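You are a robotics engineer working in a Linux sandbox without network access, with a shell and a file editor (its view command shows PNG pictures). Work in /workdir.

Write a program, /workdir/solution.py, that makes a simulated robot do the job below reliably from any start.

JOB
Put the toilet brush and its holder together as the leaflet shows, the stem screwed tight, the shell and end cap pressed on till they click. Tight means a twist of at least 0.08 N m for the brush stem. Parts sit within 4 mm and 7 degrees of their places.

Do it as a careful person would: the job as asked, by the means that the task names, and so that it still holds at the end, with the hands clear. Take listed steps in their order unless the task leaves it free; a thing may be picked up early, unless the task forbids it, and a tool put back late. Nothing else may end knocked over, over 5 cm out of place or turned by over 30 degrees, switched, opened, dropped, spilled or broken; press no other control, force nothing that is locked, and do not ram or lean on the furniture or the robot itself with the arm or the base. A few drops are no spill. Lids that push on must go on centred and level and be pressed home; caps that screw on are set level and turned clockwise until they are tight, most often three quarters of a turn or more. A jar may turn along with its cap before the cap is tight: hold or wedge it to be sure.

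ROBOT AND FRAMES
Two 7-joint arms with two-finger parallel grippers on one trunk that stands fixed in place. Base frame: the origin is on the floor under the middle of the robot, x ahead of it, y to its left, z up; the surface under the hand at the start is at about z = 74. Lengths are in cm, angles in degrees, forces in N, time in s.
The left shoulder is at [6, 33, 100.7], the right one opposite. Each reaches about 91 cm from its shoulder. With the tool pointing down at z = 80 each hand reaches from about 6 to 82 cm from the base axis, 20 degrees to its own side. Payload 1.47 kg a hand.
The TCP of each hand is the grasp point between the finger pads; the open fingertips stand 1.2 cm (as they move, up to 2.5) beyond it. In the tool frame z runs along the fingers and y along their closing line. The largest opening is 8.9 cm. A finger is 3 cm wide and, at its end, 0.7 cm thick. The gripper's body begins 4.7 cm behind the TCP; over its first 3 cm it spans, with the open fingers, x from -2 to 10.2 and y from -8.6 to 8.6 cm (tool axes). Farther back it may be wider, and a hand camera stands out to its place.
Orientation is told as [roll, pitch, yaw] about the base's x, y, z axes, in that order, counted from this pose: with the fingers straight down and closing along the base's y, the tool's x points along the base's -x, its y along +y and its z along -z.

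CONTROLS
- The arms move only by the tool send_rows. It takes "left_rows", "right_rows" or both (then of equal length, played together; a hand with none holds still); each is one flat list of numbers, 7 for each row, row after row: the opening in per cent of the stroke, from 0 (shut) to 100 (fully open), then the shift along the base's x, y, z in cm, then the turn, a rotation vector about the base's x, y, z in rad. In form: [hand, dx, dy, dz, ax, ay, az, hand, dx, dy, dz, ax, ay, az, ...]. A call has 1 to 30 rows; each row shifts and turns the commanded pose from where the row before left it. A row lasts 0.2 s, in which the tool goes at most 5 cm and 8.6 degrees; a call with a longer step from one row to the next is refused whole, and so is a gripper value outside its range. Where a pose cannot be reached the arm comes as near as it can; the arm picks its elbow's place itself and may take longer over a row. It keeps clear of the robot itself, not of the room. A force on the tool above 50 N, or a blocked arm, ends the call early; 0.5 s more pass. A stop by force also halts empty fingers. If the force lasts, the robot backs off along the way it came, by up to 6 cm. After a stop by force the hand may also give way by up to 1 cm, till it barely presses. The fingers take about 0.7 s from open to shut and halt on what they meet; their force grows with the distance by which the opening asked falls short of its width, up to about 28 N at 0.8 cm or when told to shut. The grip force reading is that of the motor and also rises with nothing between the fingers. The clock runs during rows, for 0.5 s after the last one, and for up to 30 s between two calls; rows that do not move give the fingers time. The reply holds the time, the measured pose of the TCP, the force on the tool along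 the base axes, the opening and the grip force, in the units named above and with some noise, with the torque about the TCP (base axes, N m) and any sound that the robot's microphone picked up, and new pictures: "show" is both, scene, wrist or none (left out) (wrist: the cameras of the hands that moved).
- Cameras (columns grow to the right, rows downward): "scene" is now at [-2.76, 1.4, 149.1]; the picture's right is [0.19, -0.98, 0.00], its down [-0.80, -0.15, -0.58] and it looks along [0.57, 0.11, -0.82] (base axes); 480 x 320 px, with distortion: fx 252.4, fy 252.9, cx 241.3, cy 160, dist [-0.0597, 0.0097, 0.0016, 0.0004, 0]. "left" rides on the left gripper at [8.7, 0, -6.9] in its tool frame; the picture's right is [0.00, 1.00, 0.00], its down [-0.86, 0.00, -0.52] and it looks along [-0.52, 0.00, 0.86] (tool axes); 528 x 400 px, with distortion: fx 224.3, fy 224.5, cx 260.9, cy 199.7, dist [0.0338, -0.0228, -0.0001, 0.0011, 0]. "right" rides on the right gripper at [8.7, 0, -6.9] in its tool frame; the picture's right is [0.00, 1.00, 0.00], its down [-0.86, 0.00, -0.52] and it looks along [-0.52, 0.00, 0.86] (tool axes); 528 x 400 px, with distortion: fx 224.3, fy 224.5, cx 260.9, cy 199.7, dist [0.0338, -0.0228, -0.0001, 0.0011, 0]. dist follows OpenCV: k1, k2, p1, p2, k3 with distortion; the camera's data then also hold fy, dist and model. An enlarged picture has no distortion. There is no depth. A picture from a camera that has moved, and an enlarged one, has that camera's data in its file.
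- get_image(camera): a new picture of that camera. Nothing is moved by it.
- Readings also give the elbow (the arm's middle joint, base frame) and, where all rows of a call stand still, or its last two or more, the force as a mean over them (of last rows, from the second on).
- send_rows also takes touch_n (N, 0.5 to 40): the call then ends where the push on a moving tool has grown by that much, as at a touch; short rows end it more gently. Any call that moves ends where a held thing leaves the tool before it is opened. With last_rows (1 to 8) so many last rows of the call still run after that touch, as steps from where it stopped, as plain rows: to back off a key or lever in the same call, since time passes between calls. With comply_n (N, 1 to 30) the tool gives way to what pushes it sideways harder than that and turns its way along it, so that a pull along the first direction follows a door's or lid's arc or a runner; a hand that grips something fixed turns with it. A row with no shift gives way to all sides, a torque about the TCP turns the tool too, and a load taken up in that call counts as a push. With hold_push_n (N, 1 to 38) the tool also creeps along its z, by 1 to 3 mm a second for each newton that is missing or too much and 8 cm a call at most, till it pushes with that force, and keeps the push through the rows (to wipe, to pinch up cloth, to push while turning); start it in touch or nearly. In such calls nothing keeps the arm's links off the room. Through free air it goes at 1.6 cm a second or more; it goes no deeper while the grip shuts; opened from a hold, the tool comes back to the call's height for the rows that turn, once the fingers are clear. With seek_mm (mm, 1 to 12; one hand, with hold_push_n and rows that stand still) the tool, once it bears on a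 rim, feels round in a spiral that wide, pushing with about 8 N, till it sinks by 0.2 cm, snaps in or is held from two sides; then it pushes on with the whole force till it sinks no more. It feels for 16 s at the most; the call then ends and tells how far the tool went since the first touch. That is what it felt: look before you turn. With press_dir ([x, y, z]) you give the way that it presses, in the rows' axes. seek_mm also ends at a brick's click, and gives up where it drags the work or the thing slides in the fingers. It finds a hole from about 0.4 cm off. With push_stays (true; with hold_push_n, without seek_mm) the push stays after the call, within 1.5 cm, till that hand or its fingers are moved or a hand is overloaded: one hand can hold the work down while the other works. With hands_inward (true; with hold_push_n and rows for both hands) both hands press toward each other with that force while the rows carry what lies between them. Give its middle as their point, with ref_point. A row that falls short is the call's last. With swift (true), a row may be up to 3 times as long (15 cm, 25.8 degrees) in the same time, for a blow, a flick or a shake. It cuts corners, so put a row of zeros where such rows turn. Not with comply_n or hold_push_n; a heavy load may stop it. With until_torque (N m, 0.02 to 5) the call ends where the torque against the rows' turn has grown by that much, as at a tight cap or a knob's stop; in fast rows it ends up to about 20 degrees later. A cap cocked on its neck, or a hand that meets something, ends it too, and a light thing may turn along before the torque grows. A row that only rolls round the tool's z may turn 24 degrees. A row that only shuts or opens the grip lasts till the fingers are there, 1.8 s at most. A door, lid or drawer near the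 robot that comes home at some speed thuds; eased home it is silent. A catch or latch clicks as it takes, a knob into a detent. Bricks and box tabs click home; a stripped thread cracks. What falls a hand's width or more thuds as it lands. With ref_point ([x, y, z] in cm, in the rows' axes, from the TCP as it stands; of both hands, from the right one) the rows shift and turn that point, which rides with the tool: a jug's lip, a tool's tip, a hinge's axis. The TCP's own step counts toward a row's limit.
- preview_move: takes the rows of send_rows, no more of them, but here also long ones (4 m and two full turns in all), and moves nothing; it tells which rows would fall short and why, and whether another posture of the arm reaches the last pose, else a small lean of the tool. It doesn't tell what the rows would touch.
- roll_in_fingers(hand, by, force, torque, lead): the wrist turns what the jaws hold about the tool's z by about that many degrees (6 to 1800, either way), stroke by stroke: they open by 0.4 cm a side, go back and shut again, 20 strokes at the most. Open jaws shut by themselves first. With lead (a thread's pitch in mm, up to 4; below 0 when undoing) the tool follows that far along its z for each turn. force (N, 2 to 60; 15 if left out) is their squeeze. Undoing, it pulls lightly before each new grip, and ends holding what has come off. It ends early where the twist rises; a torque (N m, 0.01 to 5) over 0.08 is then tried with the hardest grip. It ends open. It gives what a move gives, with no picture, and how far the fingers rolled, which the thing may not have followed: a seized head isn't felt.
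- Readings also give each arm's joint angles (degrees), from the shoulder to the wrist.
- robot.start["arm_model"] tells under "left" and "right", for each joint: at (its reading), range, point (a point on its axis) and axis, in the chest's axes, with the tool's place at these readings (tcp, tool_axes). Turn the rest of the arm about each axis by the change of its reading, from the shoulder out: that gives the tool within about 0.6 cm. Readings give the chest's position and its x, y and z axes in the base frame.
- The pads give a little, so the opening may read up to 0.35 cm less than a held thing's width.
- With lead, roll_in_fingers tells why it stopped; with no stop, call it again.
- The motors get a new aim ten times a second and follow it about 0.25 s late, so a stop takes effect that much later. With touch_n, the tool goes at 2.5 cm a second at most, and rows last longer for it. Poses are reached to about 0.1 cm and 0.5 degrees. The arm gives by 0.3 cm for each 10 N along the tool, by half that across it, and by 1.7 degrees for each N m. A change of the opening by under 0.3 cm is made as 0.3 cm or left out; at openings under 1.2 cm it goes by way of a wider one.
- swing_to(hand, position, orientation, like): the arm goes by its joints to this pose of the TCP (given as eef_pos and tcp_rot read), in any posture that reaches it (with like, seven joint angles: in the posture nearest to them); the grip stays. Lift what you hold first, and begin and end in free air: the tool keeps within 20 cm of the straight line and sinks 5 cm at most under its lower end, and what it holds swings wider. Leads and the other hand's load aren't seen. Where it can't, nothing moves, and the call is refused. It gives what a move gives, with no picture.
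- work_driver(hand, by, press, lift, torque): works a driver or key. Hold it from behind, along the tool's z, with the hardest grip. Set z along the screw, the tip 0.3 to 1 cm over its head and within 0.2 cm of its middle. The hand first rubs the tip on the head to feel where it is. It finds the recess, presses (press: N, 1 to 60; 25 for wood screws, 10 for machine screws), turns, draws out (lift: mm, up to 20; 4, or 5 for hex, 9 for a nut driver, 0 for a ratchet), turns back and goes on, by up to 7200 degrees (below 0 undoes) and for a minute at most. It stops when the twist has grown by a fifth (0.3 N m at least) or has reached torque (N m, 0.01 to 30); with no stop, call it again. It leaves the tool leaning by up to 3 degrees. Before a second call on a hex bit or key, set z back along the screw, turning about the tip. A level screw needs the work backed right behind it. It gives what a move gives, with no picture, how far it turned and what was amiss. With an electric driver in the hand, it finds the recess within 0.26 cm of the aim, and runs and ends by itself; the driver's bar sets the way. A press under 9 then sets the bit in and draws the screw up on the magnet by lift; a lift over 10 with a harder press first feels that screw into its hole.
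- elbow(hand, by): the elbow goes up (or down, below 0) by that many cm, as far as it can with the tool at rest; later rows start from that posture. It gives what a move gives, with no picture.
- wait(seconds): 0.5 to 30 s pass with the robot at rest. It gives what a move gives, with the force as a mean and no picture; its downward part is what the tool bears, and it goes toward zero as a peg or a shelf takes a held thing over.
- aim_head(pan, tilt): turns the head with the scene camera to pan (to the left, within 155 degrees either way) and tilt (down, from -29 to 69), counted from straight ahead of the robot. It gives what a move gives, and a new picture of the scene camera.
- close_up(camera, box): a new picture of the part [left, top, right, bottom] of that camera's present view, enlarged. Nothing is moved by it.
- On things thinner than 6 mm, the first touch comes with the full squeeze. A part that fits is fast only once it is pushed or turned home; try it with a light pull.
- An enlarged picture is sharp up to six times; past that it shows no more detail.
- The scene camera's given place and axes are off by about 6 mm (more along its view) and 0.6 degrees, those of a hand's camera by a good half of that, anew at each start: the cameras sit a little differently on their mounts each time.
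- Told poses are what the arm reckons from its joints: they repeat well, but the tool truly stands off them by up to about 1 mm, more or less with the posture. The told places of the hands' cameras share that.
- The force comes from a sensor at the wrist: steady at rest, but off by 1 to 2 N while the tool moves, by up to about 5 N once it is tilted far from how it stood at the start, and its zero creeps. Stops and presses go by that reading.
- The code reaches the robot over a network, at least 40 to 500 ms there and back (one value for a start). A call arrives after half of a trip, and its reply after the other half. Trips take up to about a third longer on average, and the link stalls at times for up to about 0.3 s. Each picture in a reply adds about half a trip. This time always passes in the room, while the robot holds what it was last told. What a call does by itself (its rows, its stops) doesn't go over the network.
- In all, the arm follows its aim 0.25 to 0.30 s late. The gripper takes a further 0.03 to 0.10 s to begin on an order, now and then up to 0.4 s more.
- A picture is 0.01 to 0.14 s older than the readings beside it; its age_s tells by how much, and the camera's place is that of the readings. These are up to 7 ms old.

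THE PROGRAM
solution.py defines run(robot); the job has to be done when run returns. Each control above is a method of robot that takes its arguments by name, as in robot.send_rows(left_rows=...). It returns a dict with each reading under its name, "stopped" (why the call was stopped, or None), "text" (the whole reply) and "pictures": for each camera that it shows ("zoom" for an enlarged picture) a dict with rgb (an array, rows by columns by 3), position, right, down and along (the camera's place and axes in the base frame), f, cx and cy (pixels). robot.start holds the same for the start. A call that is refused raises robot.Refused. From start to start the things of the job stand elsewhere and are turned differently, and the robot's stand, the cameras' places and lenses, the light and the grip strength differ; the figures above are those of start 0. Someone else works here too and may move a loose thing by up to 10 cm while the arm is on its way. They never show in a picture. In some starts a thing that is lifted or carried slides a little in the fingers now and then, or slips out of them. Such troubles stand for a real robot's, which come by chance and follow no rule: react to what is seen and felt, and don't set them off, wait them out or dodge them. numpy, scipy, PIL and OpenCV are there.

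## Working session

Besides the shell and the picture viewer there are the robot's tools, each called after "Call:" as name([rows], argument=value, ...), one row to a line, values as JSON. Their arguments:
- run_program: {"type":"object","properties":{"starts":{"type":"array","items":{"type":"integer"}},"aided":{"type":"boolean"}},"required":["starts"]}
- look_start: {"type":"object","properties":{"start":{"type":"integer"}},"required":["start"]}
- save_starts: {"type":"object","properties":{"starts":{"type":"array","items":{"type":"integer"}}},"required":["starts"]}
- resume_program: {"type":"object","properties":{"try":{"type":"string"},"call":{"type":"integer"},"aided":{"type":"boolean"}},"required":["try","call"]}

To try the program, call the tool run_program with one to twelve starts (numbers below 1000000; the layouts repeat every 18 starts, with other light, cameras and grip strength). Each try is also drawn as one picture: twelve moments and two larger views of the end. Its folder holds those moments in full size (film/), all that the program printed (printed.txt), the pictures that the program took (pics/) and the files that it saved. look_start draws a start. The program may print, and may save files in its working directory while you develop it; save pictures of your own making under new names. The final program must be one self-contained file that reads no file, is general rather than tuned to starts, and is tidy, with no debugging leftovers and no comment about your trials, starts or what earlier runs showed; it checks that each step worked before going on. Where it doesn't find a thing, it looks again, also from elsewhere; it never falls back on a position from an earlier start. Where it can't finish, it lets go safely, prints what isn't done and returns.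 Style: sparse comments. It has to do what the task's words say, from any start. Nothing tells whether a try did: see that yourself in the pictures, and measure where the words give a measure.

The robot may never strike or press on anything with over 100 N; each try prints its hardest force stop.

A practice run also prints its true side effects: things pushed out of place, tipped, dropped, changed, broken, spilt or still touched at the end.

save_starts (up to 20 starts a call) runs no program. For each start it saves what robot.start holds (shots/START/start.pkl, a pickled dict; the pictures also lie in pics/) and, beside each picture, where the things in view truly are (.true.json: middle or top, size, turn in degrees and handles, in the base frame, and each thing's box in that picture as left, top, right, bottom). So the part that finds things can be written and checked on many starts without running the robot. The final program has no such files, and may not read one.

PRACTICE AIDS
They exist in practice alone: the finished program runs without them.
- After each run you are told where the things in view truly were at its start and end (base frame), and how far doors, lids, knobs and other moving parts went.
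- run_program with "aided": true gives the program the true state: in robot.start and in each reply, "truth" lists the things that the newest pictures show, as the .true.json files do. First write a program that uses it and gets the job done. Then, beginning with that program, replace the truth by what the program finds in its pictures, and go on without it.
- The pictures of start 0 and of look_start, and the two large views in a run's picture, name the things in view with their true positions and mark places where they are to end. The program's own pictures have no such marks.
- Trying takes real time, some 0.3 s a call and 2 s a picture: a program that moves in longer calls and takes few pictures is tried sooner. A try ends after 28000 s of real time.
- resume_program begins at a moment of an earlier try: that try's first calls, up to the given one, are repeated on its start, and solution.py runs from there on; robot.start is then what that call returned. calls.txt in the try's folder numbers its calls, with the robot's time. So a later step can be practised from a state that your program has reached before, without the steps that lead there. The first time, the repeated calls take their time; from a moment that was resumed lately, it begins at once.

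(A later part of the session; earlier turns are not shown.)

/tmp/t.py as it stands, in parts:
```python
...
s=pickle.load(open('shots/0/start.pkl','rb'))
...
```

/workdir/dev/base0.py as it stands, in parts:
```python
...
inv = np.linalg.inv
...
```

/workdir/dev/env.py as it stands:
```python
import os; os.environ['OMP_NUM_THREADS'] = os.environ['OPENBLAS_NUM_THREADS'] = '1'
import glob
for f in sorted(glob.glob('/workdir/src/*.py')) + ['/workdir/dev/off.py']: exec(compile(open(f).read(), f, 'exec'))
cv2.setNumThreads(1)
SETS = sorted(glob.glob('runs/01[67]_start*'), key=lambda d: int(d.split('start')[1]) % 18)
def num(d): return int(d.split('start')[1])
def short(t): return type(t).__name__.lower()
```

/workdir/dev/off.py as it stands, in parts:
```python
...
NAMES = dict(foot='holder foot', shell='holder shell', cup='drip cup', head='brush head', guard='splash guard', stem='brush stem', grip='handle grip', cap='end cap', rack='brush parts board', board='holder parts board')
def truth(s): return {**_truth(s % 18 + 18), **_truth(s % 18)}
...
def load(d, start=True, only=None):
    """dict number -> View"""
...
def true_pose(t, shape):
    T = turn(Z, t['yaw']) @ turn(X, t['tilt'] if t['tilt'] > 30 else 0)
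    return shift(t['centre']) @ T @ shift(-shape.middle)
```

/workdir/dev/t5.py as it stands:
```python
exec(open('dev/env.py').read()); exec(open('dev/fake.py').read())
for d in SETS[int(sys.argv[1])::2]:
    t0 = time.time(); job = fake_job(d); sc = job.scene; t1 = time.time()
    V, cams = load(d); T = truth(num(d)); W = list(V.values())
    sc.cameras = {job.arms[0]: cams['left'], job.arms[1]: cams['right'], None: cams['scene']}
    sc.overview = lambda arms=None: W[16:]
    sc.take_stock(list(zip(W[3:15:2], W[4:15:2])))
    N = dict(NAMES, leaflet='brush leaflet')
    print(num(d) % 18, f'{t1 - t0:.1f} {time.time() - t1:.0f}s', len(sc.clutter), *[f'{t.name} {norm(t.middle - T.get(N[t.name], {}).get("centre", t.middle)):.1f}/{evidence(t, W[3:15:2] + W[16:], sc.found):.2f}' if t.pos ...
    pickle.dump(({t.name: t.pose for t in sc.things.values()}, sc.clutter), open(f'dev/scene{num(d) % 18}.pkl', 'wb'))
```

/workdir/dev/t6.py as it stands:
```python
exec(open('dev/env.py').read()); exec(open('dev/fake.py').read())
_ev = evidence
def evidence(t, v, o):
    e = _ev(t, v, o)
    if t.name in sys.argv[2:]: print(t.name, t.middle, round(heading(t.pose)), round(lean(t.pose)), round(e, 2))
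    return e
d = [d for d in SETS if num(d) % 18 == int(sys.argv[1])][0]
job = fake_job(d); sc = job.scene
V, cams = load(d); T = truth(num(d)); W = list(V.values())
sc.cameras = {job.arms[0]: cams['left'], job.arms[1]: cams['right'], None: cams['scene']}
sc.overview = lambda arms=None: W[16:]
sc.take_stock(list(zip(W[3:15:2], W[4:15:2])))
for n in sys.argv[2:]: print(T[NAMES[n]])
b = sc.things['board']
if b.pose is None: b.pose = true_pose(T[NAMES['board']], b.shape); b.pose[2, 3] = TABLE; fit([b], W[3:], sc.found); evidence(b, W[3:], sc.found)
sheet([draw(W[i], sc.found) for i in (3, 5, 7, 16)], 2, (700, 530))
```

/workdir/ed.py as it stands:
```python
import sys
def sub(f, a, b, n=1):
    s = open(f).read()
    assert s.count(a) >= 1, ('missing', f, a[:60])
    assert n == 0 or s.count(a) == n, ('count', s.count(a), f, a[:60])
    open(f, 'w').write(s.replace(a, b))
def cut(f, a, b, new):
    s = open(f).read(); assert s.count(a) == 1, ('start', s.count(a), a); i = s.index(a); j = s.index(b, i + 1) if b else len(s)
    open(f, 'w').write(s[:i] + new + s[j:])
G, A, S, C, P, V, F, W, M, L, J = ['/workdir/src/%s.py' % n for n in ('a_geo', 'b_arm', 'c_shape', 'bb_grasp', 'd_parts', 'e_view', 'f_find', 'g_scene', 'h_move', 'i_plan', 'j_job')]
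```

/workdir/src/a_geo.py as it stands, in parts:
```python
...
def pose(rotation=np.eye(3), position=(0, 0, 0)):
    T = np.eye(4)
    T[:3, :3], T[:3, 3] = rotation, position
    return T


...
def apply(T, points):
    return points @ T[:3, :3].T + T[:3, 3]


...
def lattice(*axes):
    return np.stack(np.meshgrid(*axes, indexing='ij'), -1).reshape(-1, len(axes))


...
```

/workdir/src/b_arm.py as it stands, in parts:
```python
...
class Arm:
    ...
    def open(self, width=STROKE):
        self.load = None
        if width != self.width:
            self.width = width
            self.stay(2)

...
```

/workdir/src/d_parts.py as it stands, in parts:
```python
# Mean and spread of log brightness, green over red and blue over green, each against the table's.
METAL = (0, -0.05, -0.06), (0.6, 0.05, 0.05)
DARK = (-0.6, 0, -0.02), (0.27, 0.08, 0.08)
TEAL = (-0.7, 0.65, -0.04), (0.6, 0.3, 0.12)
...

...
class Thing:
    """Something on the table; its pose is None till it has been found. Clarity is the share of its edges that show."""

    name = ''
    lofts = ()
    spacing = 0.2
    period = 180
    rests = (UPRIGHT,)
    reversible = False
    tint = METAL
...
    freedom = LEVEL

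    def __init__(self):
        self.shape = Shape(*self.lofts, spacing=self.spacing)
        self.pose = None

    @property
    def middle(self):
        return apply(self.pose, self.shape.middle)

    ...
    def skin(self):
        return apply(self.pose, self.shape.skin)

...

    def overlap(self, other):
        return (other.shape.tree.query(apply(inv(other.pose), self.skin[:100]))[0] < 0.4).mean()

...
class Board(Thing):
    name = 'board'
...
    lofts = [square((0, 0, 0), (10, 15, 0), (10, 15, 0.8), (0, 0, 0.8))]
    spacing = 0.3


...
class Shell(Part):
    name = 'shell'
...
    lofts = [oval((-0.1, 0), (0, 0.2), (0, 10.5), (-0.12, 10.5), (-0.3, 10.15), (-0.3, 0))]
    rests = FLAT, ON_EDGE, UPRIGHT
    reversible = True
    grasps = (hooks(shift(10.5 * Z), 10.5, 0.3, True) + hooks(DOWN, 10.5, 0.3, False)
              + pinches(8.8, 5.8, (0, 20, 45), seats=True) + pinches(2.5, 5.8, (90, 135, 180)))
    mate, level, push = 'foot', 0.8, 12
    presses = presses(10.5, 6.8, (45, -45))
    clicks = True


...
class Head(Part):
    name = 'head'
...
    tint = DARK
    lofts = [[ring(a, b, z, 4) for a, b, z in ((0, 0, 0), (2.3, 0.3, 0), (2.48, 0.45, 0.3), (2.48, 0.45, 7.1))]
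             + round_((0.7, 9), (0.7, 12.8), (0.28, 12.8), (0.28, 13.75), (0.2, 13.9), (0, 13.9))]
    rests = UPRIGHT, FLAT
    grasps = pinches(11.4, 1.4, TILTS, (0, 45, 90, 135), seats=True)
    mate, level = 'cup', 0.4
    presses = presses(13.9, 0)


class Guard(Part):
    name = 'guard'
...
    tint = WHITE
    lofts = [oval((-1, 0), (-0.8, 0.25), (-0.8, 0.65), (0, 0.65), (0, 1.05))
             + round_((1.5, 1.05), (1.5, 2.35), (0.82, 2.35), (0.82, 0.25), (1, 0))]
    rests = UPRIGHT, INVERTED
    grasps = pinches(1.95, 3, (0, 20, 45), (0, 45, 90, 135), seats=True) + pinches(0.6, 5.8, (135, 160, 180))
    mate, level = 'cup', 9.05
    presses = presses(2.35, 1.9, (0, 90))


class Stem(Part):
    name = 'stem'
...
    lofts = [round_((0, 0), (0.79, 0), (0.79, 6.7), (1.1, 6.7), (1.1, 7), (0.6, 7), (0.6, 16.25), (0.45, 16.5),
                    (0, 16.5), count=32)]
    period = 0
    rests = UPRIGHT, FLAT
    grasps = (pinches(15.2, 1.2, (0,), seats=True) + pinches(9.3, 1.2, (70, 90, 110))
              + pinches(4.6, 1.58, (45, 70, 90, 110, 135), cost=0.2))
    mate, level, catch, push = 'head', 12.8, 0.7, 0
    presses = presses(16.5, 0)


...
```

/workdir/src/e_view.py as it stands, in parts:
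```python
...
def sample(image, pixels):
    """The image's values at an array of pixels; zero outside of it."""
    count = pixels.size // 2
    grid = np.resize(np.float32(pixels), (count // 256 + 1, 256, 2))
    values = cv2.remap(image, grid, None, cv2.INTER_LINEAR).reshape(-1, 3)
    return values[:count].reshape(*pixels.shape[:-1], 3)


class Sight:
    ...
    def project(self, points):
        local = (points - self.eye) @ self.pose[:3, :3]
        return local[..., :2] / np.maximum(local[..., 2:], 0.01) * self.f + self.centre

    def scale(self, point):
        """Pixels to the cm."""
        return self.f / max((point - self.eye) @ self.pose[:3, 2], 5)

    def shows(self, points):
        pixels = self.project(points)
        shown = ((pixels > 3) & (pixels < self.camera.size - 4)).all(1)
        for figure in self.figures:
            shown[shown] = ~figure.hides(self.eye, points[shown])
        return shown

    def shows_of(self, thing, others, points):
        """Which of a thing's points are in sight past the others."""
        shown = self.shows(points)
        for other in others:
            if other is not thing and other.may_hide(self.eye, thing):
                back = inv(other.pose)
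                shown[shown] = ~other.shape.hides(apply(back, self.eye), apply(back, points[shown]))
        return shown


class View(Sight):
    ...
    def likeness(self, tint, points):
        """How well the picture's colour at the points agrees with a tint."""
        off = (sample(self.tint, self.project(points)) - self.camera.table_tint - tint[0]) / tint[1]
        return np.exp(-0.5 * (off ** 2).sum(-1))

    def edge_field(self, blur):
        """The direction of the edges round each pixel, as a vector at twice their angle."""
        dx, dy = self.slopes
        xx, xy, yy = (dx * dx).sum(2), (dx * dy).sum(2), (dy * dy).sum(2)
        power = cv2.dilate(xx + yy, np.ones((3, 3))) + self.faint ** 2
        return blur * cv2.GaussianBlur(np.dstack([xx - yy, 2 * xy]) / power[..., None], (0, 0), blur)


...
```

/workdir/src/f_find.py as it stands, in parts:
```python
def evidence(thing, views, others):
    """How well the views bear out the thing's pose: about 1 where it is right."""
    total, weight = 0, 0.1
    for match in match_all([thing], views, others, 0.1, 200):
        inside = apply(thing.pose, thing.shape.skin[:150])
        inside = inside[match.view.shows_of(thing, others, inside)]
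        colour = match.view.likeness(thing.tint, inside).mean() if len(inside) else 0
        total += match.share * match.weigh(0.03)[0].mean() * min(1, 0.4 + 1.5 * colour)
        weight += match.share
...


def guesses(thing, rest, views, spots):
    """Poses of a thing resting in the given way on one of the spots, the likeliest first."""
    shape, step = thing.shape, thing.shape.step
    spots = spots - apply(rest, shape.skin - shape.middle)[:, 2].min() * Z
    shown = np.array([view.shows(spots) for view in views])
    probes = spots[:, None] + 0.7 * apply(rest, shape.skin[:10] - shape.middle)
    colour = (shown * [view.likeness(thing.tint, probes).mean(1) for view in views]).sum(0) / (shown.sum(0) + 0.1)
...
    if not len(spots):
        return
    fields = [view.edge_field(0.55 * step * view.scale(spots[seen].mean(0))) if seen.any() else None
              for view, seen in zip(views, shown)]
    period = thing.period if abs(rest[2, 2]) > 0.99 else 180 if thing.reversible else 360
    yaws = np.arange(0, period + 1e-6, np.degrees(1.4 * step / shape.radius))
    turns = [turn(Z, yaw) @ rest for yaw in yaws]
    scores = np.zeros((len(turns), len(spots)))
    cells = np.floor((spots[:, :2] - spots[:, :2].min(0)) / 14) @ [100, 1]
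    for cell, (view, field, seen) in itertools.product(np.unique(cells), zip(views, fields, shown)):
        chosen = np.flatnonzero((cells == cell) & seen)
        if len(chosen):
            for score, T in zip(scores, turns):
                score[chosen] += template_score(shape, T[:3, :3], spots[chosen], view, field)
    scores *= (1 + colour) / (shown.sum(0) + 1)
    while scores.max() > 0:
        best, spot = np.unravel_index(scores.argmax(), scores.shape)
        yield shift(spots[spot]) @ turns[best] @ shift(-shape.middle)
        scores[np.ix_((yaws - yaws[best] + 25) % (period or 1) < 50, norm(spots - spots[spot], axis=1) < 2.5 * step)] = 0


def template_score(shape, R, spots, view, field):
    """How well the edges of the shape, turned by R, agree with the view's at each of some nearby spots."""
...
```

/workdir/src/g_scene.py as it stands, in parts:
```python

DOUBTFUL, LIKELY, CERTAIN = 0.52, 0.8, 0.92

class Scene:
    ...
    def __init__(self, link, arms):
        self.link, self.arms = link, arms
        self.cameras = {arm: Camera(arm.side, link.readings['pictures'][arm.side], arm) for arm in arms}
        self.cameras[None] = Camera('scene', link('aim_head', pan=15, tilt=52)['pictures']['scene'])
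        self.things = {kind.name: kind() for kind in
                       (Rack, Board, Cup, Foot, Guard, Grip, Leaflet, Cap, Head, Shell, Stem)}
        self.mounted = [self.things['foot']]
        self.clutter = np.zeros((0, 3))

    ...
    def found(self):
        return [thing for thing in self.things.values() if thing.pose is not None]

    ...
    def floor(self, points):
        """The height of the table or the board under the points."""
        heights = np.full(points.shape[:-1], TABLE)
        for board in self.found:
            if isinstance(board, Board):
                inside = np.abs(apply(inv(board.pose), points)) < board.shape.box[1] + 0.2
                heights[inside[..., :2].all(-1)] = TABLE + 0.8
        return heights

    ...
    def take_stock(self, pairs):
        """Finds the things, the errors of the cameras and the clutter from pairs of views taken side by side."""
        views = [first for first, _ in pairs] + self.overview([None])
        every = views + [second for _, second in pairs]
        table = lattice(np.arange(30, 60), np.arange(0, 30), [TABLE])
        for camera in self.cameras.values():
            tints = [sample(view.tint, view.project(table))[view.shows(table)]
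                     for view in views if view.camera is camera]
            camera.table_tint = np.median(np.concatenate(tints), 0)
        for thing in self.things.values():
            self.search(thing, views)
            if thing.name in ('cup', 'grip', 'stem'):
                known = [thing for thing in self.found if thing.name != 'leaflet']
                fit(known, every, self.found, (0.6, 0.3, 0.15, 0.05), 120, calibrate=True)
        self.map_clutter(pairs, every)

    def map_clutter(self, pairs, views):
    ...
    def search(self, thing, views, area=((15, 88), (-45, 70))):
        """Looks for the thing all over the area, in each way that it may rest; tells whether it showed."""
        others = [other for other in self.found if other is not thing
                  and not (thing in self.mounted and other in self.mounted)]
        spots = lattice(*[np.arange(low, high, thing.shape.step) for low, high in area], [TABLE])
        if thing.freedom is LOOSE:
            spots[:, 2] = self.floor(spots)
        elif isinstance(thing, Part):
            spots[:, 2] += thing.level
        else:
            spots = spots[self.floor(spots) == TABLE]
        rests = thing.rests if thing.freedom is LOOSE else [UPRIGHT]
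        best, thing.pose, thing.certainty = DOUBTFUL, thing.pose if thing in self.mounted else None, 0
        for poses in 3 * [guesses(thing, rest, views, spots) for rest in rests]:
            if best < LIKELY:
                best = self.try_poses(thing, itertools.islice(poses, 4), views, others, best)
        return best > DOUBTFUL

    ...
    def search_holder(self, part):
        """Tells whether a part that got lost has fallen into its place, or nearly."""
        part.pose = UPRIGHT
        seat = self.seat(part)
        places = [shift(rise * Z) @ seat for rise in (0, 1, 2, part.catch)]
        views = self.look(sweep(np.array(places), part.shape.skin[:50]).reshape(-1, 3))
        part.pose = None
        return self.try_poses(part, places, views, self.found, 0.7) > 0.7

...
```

```bash
cd /workdir && ls src && python - <<'E'
from ed import *
sub(P, "METAL = (0, -0.05, -0.05)", "METAL = (0, -0.05, -0.06)")
sub(P, "CREAM = (0.2, -0.13, -0.17), (0.4, 0.07, 0.07)", "CREAM = (0.2, -0.1, -0.11), (0.4, 0.06, 0.06)")
sub(P, "WHITE = (0.4, -0.08, -0.08), (0.25, 0.06, 0.06)", "WHITE = (0.35, -0.07, -0.08), (0.28, 0.06, 0.06)")
sub(P, "TEAL = (-0.7, 0.75, -0.04)", "TEAL = (-0.7, 0.65, -0.04)")
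sub(P, "(0.6, 0.35, 0.12)", "(0.6, 0.3, 0.12)")
sub(F, "0.5 * apply(rest, shape.skin[:6] - shape.middle)", "0.7 * apply(rest, shape.skin[:10] - shape.middle)")
sub(F, "spots, shown, colour = spots[colour > 0.3], shown[:, colour > 0.3], colour[colour > 0.3]", "spots, shown, colour = spots[colour > 0.25], shown[:, colour > 0.25], colour[colour > 0.25]")
sub(F, '''pose, from 0 to 1."""''', '''pose: about 1 where it is right."""''')
sub(F, "return total / weight", "return total / weight / thing.clarity")
sub(P, '''    tint = METAL
''', '''    tint = METAL
    clarity = 0.7
''')
sub(P, '''its pose is None till it has been found."""''', '''its pose is None till it has been found. Clarity is the share of its edges that show."""''')
sub(P, "    name = 'board'\n", "    name = 'board'\n    clarity = 0.75\n")
sub(P, "    name = 'shell'\n", "    name = 'shell'\n    clarity = 0.6\n")
sub(P, "    name = 'head'\n", "    name = 'head'\n    clarity = 0.5\n")
sub(P, "    name = 'guard'\n", "    name = 'guard'\n    clarity = 0.78\n")
sub(P, "    name = 'stem'\n", "    name = 'stem'\n    clarity = 0.6\n")
sub(W, "0.3, 0.5, 0.62", "0.52, 0.8, 0.92")
sub(W, "self.found, 0.42) > 0.42", "self.found, 0.7) > 0.7")
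E
python dev/t5.py 0 > /tmp/a.txt 2>&1 & python dev/t5.py 1 2>&1 | tail -20; wait; tail -20 /tmp/a.txt
```

```text
a_geo.py
b_arm.py
bb_grasp.py
c_shape.py
d_parts.py
e_view.py
f_find.py
g_scene.py
h_move.py
i_plan.py
j_job.py
1 0.9 29s 3101 rack 0.1/0.99 board NONE cup 0.2/0.95 foot 0.0/1.03 guard 0.1/1.03 grip 0.2/0.91 leaflet 0.2/1.09 cap 0.1/0.91 head 0.2/1.01 shell 0.1/1.00 stem 0.1/0.99
3 0.9 21s 3965 rack 0.1/0.91 board 0.2/1.00 cup 0.2/0.96 foot 0.1/0.96 guard 0.2/1.01 grip 0.1/1.03 leaflet 0.2/1.05 cap 0.1/0.90 head 0.1/0.98 shell 0.2/1.02 stem 0.1/0.86
5 0.9 19s 2352 rack 0.1/0.98 board NONE cup 0.2/0.95 foot 0.2/1.00 guard 0.2/1.01 grip 0.1/1.01 leaflet 0.0/1.00 cap 0.1/0.94 head 1.0/0.82 shell 0.1/1.09 stem 0.1/1.00
7 0.9 21s 2837 rack 0.1/0.95 board 0.3/1.03 cup 0.2/0.98 foot 0.1/1.04 guard 0.2/1.03 grip 0.1/1.04 leaflet 0.0/0.89 cap 0.1/0.92 head 0.3/0.99 shell 0.2/1.01 stem 0.1/1.10
9 0.9 20s 2807 rack 0.1/0.99 board 0.0/1.05 cup 0.2/1.00 foot 0.1/1.02 guard 0.2/1.02 grip 0.2/1.04 leaflet 0.2/1.01 cap 0.1/0.94 head 0.1/0.98 shell 0.2/1.01 stem 0.2/1.05
12 0.8 22s 3482 rack 0.0/0.93 board 0.2/1.03 cup 0.3/0.97 foot 0.1/1.00 guard 0.2/1.01 grip 0.1/1.00 leaflet 0.3/1.05 cap 0.1/0.96 head 0.3/0.93 shell 0.1/0.94 stem 0.1/0.84
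14 0.8 17s 5965 rack 0.1/0.95 board 0.0/1.06 cup 0.2/1.01 foot 0.1/1.03 guard 0.3/1.02 grip 0.1/1.02 leaflet 0.0/0.79 cap 0.1/1.05 head 0.2/0.80 shell 0.2/0.96 stem 0.1/0.92
0 0.9 18s 4421 rack 0.1/0.93 board 0.2/1.03 cup 0.2/0.89 foot 0.1/0.97 guard 0.2/0.99 grip 0.3/1.00 leaflet 0.4/0.77 cap 0.2/0.94 head 0.3/1.05 shell 0.2/0.96 stem 0.4/0.90
2 0.8 21s 2500 rack 0.2/0.97 board 0.3/1.03 cup 0.3/0.96 foot 0.2/0.99 guard 0.2/1.02 grip 0.1/1.01 leaflet 0.3/1.10 cap 0.2/0.93 head 0.1/0.97 shell 0.3/0.95 stem 0.2/0.81
4 0.9 25s 1937 rack 0.2/0.98 board 0.4/1.06 cup 0.2/0.98 foot 0.2/1.01 guard 0.1/1.05 grip 0.1/1.11 leaflet 0.0/1.14 cap 0.2/1.04 head 0.2/1.07 shell 0.3/1.07 stem 0.1/1.00
6 0.9 21s 2073 rack 0.3/0.99 board 0.4/1.04 cup 0.2/1.00 foot 0.2/0.97 guard 0.2/1.02 grip 0.2/0.91 leaflet 0.0/1.02 cap 0.6/0.95 head 0.1/1.08 shell 0.2/0.93 stem 0.3/1.02
8 0.9 19s 2577 rack 0.1/0.94 board 0.3/1.08 cup 0.2/0.97 foot 0.2/1.03 guard 0.2/1.05 grip 0.2/1.14 leaflet 0.1/1.03 cap 0.1/0.96 head 0.2/1.07 shell 0.2/1.03 stem 0.2/1.00
10 0.9 24s 4656 rack 0.2/0.89 board 0.4/0.95 cup 0.2/0.95 foot 0.2/0.96 guard 0.2/0.99 grip 0.2/1.01 leaflet 0.2/0.76 cap 50.7/0.92 head 0.2/0.90 shell 0.3/0.91 stem 0.0/0.96
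13 0.8 26s 3314 rack 0.1/0.91 board 2.8/0.78 cup 0.2/0.88 foot 0.1/0.98 guard 0.2/1.04 grip 0.2/0.99 leaflet 0.2/1.05 cap 0.1/0.93 head 0.1/0.84 shell 0.8/0.75 stem 0.2/0.89
15 0.8 19s 2398 rack 0.1/0.98 board 0.2/1.06 cup 0.2/0.98 foot 0.1/0.99 guard 0.2/1.02 grip 0.1/1.07 leaflet 0.3/1.10 cap 0.1/0.97 head 0.2/1.30 shell 0.1/1.05 stem 0.2/1.06
```

```bash
cd /workdir && cat > dev/t8.py <<'E'
exec(open('dev/env.py').read())
d = [d for d in SETS if num(d) % 18 == 1][0]
V, cams = load(d); T = truth(num(d)); W = list(V.values()); views = W[3:15:2] + W[16:]
g = lattice(np.arange(30, 60., 1), np.arange(0, 30., 1), [74.])
for c in cams.values(): c.table_tint = np.median(np.concatenate([sample(v.tint, v.project(g))[v.shows(g)] for v in views if v.camera is c]), 0)
b = Board(); b.pose = true_pose(T[NAMES['board']], b.shape); s = b.middle[None]
for v in views:
    print(v.camera.name, v.shows(s), v.likeness(b.tint, s[:, None] + .7 * (b.shape.skin[:10] - b.shape.middle)).mean(), template_score(b.shape, b.pose[:3, :3], s, v, v.edge_field(.55 * b.shape.step * v.scale(s[0]))))
print(b.shape.skin[:10])
E
python dev/t8.py; python dev/t6.py 10 cap
```

```text
left [ True] 0.507261045626626 [0.18]
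left [ True] 0.47410911253839805 [0.54]
left [ True] 0.5448501483802007 [0.65]
right [False] 2.4209043483709626e-16 [0.]
right [False] 0.23038540125295343 [0.02]
right [False] 0.5666896511300233 [0.33]
scene [ True] 0.2725165374339981 [-0.01]
scene [ True] 0.1566559104942777 [-0.13]
scene [False] 9.795358819298152e-16 [0.]
[[ -7.87  -3.88   0.  ]
 [  1.28   8.01   0.8 ]
 [  2.15  -4.53   0.  ]
 [  5.96   9.7    0.8 ]
 [ -0.07 -14.36   0.8 ]
 [ -9.96  14.99   0.  ]
 [  5.38  12.83   0.  ]
 [ -0.27  12.01   0.  ]
 [ -2.22  -2.2    0.  ]
 [  3.2   -3.74   0.  ]]
cap [ 63.86 -32.13  75.2 ] 16 7 0.74
cap [33.43 24.09 75.76] 6 6 0.88
cap [32.31 20.61 75.21] 3 61 0.3
cap [70.22  5.11 75.  ] 0 0 0.0
cap [33.09 24.49 74.6 ] 67 168 0.32
cap [ 63.98 -32.27  75.25] 126 155 0.51
cap [69.75  5.11 75.  ] 0 180 0.15
cap [59.59 40.89 75.85] -50 135 0.19
cap [87.85 14.86 75.24] 23 90 0.0
cap [ 63.93 -32.08  75.47] 136 87 0.39
cap [ 59.49 -11.1   76.1 ] 97 83 0.29
cap [54.46 48.77 75.3 ] 132 81 0.32
cap [61.03 42.02 74.26] -8 28 0.22
cap [ 46.34 -19.5   75.45] -20 17 0.2
cap [32.38 27.55 75.98] -11 58 0.3
cap [34.33 27.69 75.91] 4 60 0.32
cap [61.84 42.31 75.92] -163 160 0.19
cap [69.25 18.17 74.56] 76 158 0.99
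{'name': 'end cap', 'centre': [63.9, -32.2, 75.0], 'size': [2.5, 2.5, 2.0], 'yaw': -165.0, 'tilt': 0, 'foot_top_z': [74.0, 76.0]}
```

```bash
cd /workdir && python - <<'E'
from ed import *
sub(W, "(Rack, Board, Cup, Foot, Guard, Grip, Leaflet, Cap, Head, Shell, Stem)", "(Rack, Foot, Board, Cup, Guard, Leaflet, Grip, Cap, Head, Shell, Stem)")
cut(W, '''        for thing in self.things.values():
            self.search(thing, views)''', '        self.map_clutter(pairs', '''        things = list(self.things.values())
        for group, trusted in (things[:5], views[:len(pairs)]), (things[5:], views):
            for thing in group:
                self.search(thing, trusted)
            exact = [thing for thing in self.found if not isinstance(thing, Leaflet)]
            fit(exact, every, self.found, (1, 0.6, 0.3, 0.15, 0.05), 120, calibrate=True)
''')
sub(W, '''        if thing.freedom is LOOSE:
            spots[:, 2] = self.floor(spots)
        elif isinstance(thing, Part):
            spots[:, 2] += thing.level
        else:
            spots = spots[self.floor(spots) == TABLE]
        rests = thing.rests if thing.freedom is LOOSE else [UPRIGHT]
''', '''        for other in others:
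            if isinstance(other, Leaflet) or isinstance(other, Board) and isinstance(thing, Board):
                spots = spots[~other.covers(spots)]
        rests = thing.rests if thing.freedom is LOOSE else [UPRIGHT]
        if isinstance(thing, Part):
            spots[:, 2] = self.floor(spots) if thing.freedom is LOOSE else thing.pose[2, 3]
''')
sub(W, '''                inside = np.abs(apply(inv(board.pose), points)) < board.shape.box[1] + 0.2
                heights[inside[..., :2].all(-1)] = TABLE + 0.8
''', '''                heights[board.covers(points)] = TABLE + 0.8
''')
sub(P, '''    def overlap(self''', '''    def covers(self, points):
        return (np.abs(apply(inv(self.pose), points)) < self.shape.box[1] + 0.2)[..., :2].all(-1)

    def overlap(self''')
E
python dev/t5.py 0 > /tmp/a.txt 2>&1 & python dev/t5.py 1 2>&1 | tail -20; wait; tail -20 /tmp/a.txt
```

```text
1 0.8 18s 3127 rack 0.2/0.98 foot 0.1/1.03 board 0.1/1.02 cup 0.2/0.96 guard 0.2/1.04 leaflet 0.3/1.09 grip 0.2/0.92 cap 0.2/0.92 head 0.3/1.02 shell 0.2/0.99 stem 0.2/1.00
3 0.8 21s 4053 rack 0.1/0.91 foot 0.1/0.96 board 0.2/1.00 cup 0.2/0.96 guard 0.1/1.01 leaflet 0.2/1.05 grip 0.1/1.02 cap 0.1/0.90 head 0.1/0.98 shell 0.2/1.02 stem 0.1/0.86
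5 0.8 16s 1312 rack 0.1/0.97 foot 0.2/1.00 board 0.4/1.04 cup 0.2/0.96 guard 0.1/1.01 leaflet 0.0/1.10 grip 0.1/1.01 cap 0.0/0.95 head 0.9/0.86 shell 0.1/1.09 stem 0.1/1.00
7 0.9 17s 2834 rack 0.2/0.95 foot 0.2/1.04 board 0.4/1.03 cup 0.2/0.98 guard 0.2/1.03 leaflet 0.0/0.91 grip 0.1/1.04 cap 0.1/0.92 head 0.3/0.99 shell 0.3/1.01 stem 0.1/1.09
9 0.8 16s 2801 rack 0.1/0.99 foot 0.1/1.02 board 0.0/1.05 cup 0.2/1.00 guard 0.2/1.02 leaflet 0.2/1.01 grip 0.2/1.04 cap 0.1/0.93 head 0.1/0.98 shell 0.2/1.01 stem 0.2/1.05
12 0.9 19s 3520 rack 0.1/0.93 foot 0.1/1.00 board 0.2/1.02 cup 0.2/0.97 guard 0.2/1.01 leaflet 0.2/1.08 grip 0.1/1.00 cap 0.1/0.96 head 0.1/0.92 shell 0.1/0.93 stem 0.0/0.85
14 0.8 15s 5931 rack 0.1/0.94 foot 0.1/1.03 board 0.0/1.07 cup 0.2/1.01 guard 0.2/1.02 leaflet 0.0/0.80 grip 0.1/1.01 cap 0.1/1.06 head 0.2/0.78 shell 0.2/0.96 stem 0.1/0.92
0 0.8 19s 4433 rack 0.1/0.93 foot 0.1/0.96 board 0.2/1.01 cup 0.1/0.76 guard 0.2/0.99 leaflet 0.3/0.76 grip 0.2/0.99 cap 0.2/0.93 head 0.2/1.06 shell 0.2/0.96 stem 0.3/0.90
2 0.8 22s 2444 rack 0.2/0.97 foot 0.2/0.99 board 0.3/1.03 cup 0.3/0.96 guard 0.2/1.02 leaflet 0.3/1.11 grip 0.2/1.02 cap 0.2/0.93 head 0.2/1.01 shell 0.3/0.94 stem 0.2/0.81
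4 0.8 17s 1948 rack 0.2/0.98 foot 0.3/1.01 board 0.4/1.06 cup 0.2/0.98 guard 0.1/1.05 leaflet 0.0/1.15 grip 0.1/1.11 cap 0.2/1.04 head 0.2/1.07 shell 0.4/1.06 stem 0.1/1.00
6 0.8 17s 2059 rack 0.3/0.99 foot 0.2/0.97 board 0.4/1.04 cup 0.2/1.00 guard 0.2/1.01 leaflet 0.0/1.01 grip 0.2/0.91 cap 0.6/0.95 head 0.1/1.07 shell 0.2/0.92 stem 0.3/1.00
8 0.8 20s 2506 rack 0.1/0.95 foot 0.3/1.03 board 0.3/1.09 cup 0.1/0.97 guard 0.2/1.05 leaflet 0.1/1.02 grip 0.1/1.14 cap 0.2/0.96 head 0.2/1.07 shell 0.2/1.04 stem 0.1/0.99
10 0.9 25s 5125 rack 0.2/0.90 foot 0.2/0.96 board 0.4/0.94 cup 0.2/0.95 guard 0.2/0.98 leaflet 6.1/0.59 grip 0.2/1.01 cap 0.1/0.81 head 0.2/0.90 shell 0.3/0.91 stem 0.0/0.95
13 0.8 17s 3077 rack 0.1/0.91 foot 0.1/0.98 board 2.6/0.79 cup 0.1/0.89 guard 0.2/1.04 leaflet 0.1/1.01 grip 0.1/1.00 cap 0.1/0.91 head 0.1/0.85 shell 0.1/0.99 stem 0.2/0.90
15 0.8 15s 2420 rack 0.1/0.98 foot 0.1/0.99 board 0.2/1.06 cup 0.2/0.97 guard 0.2/1.02 leaflet 0.4/1.04 grip 0.2/1.08 cap 0.1/0.98 head 0.2/1.30 shell 0.1/1.04 stem 0.2/1.07
```

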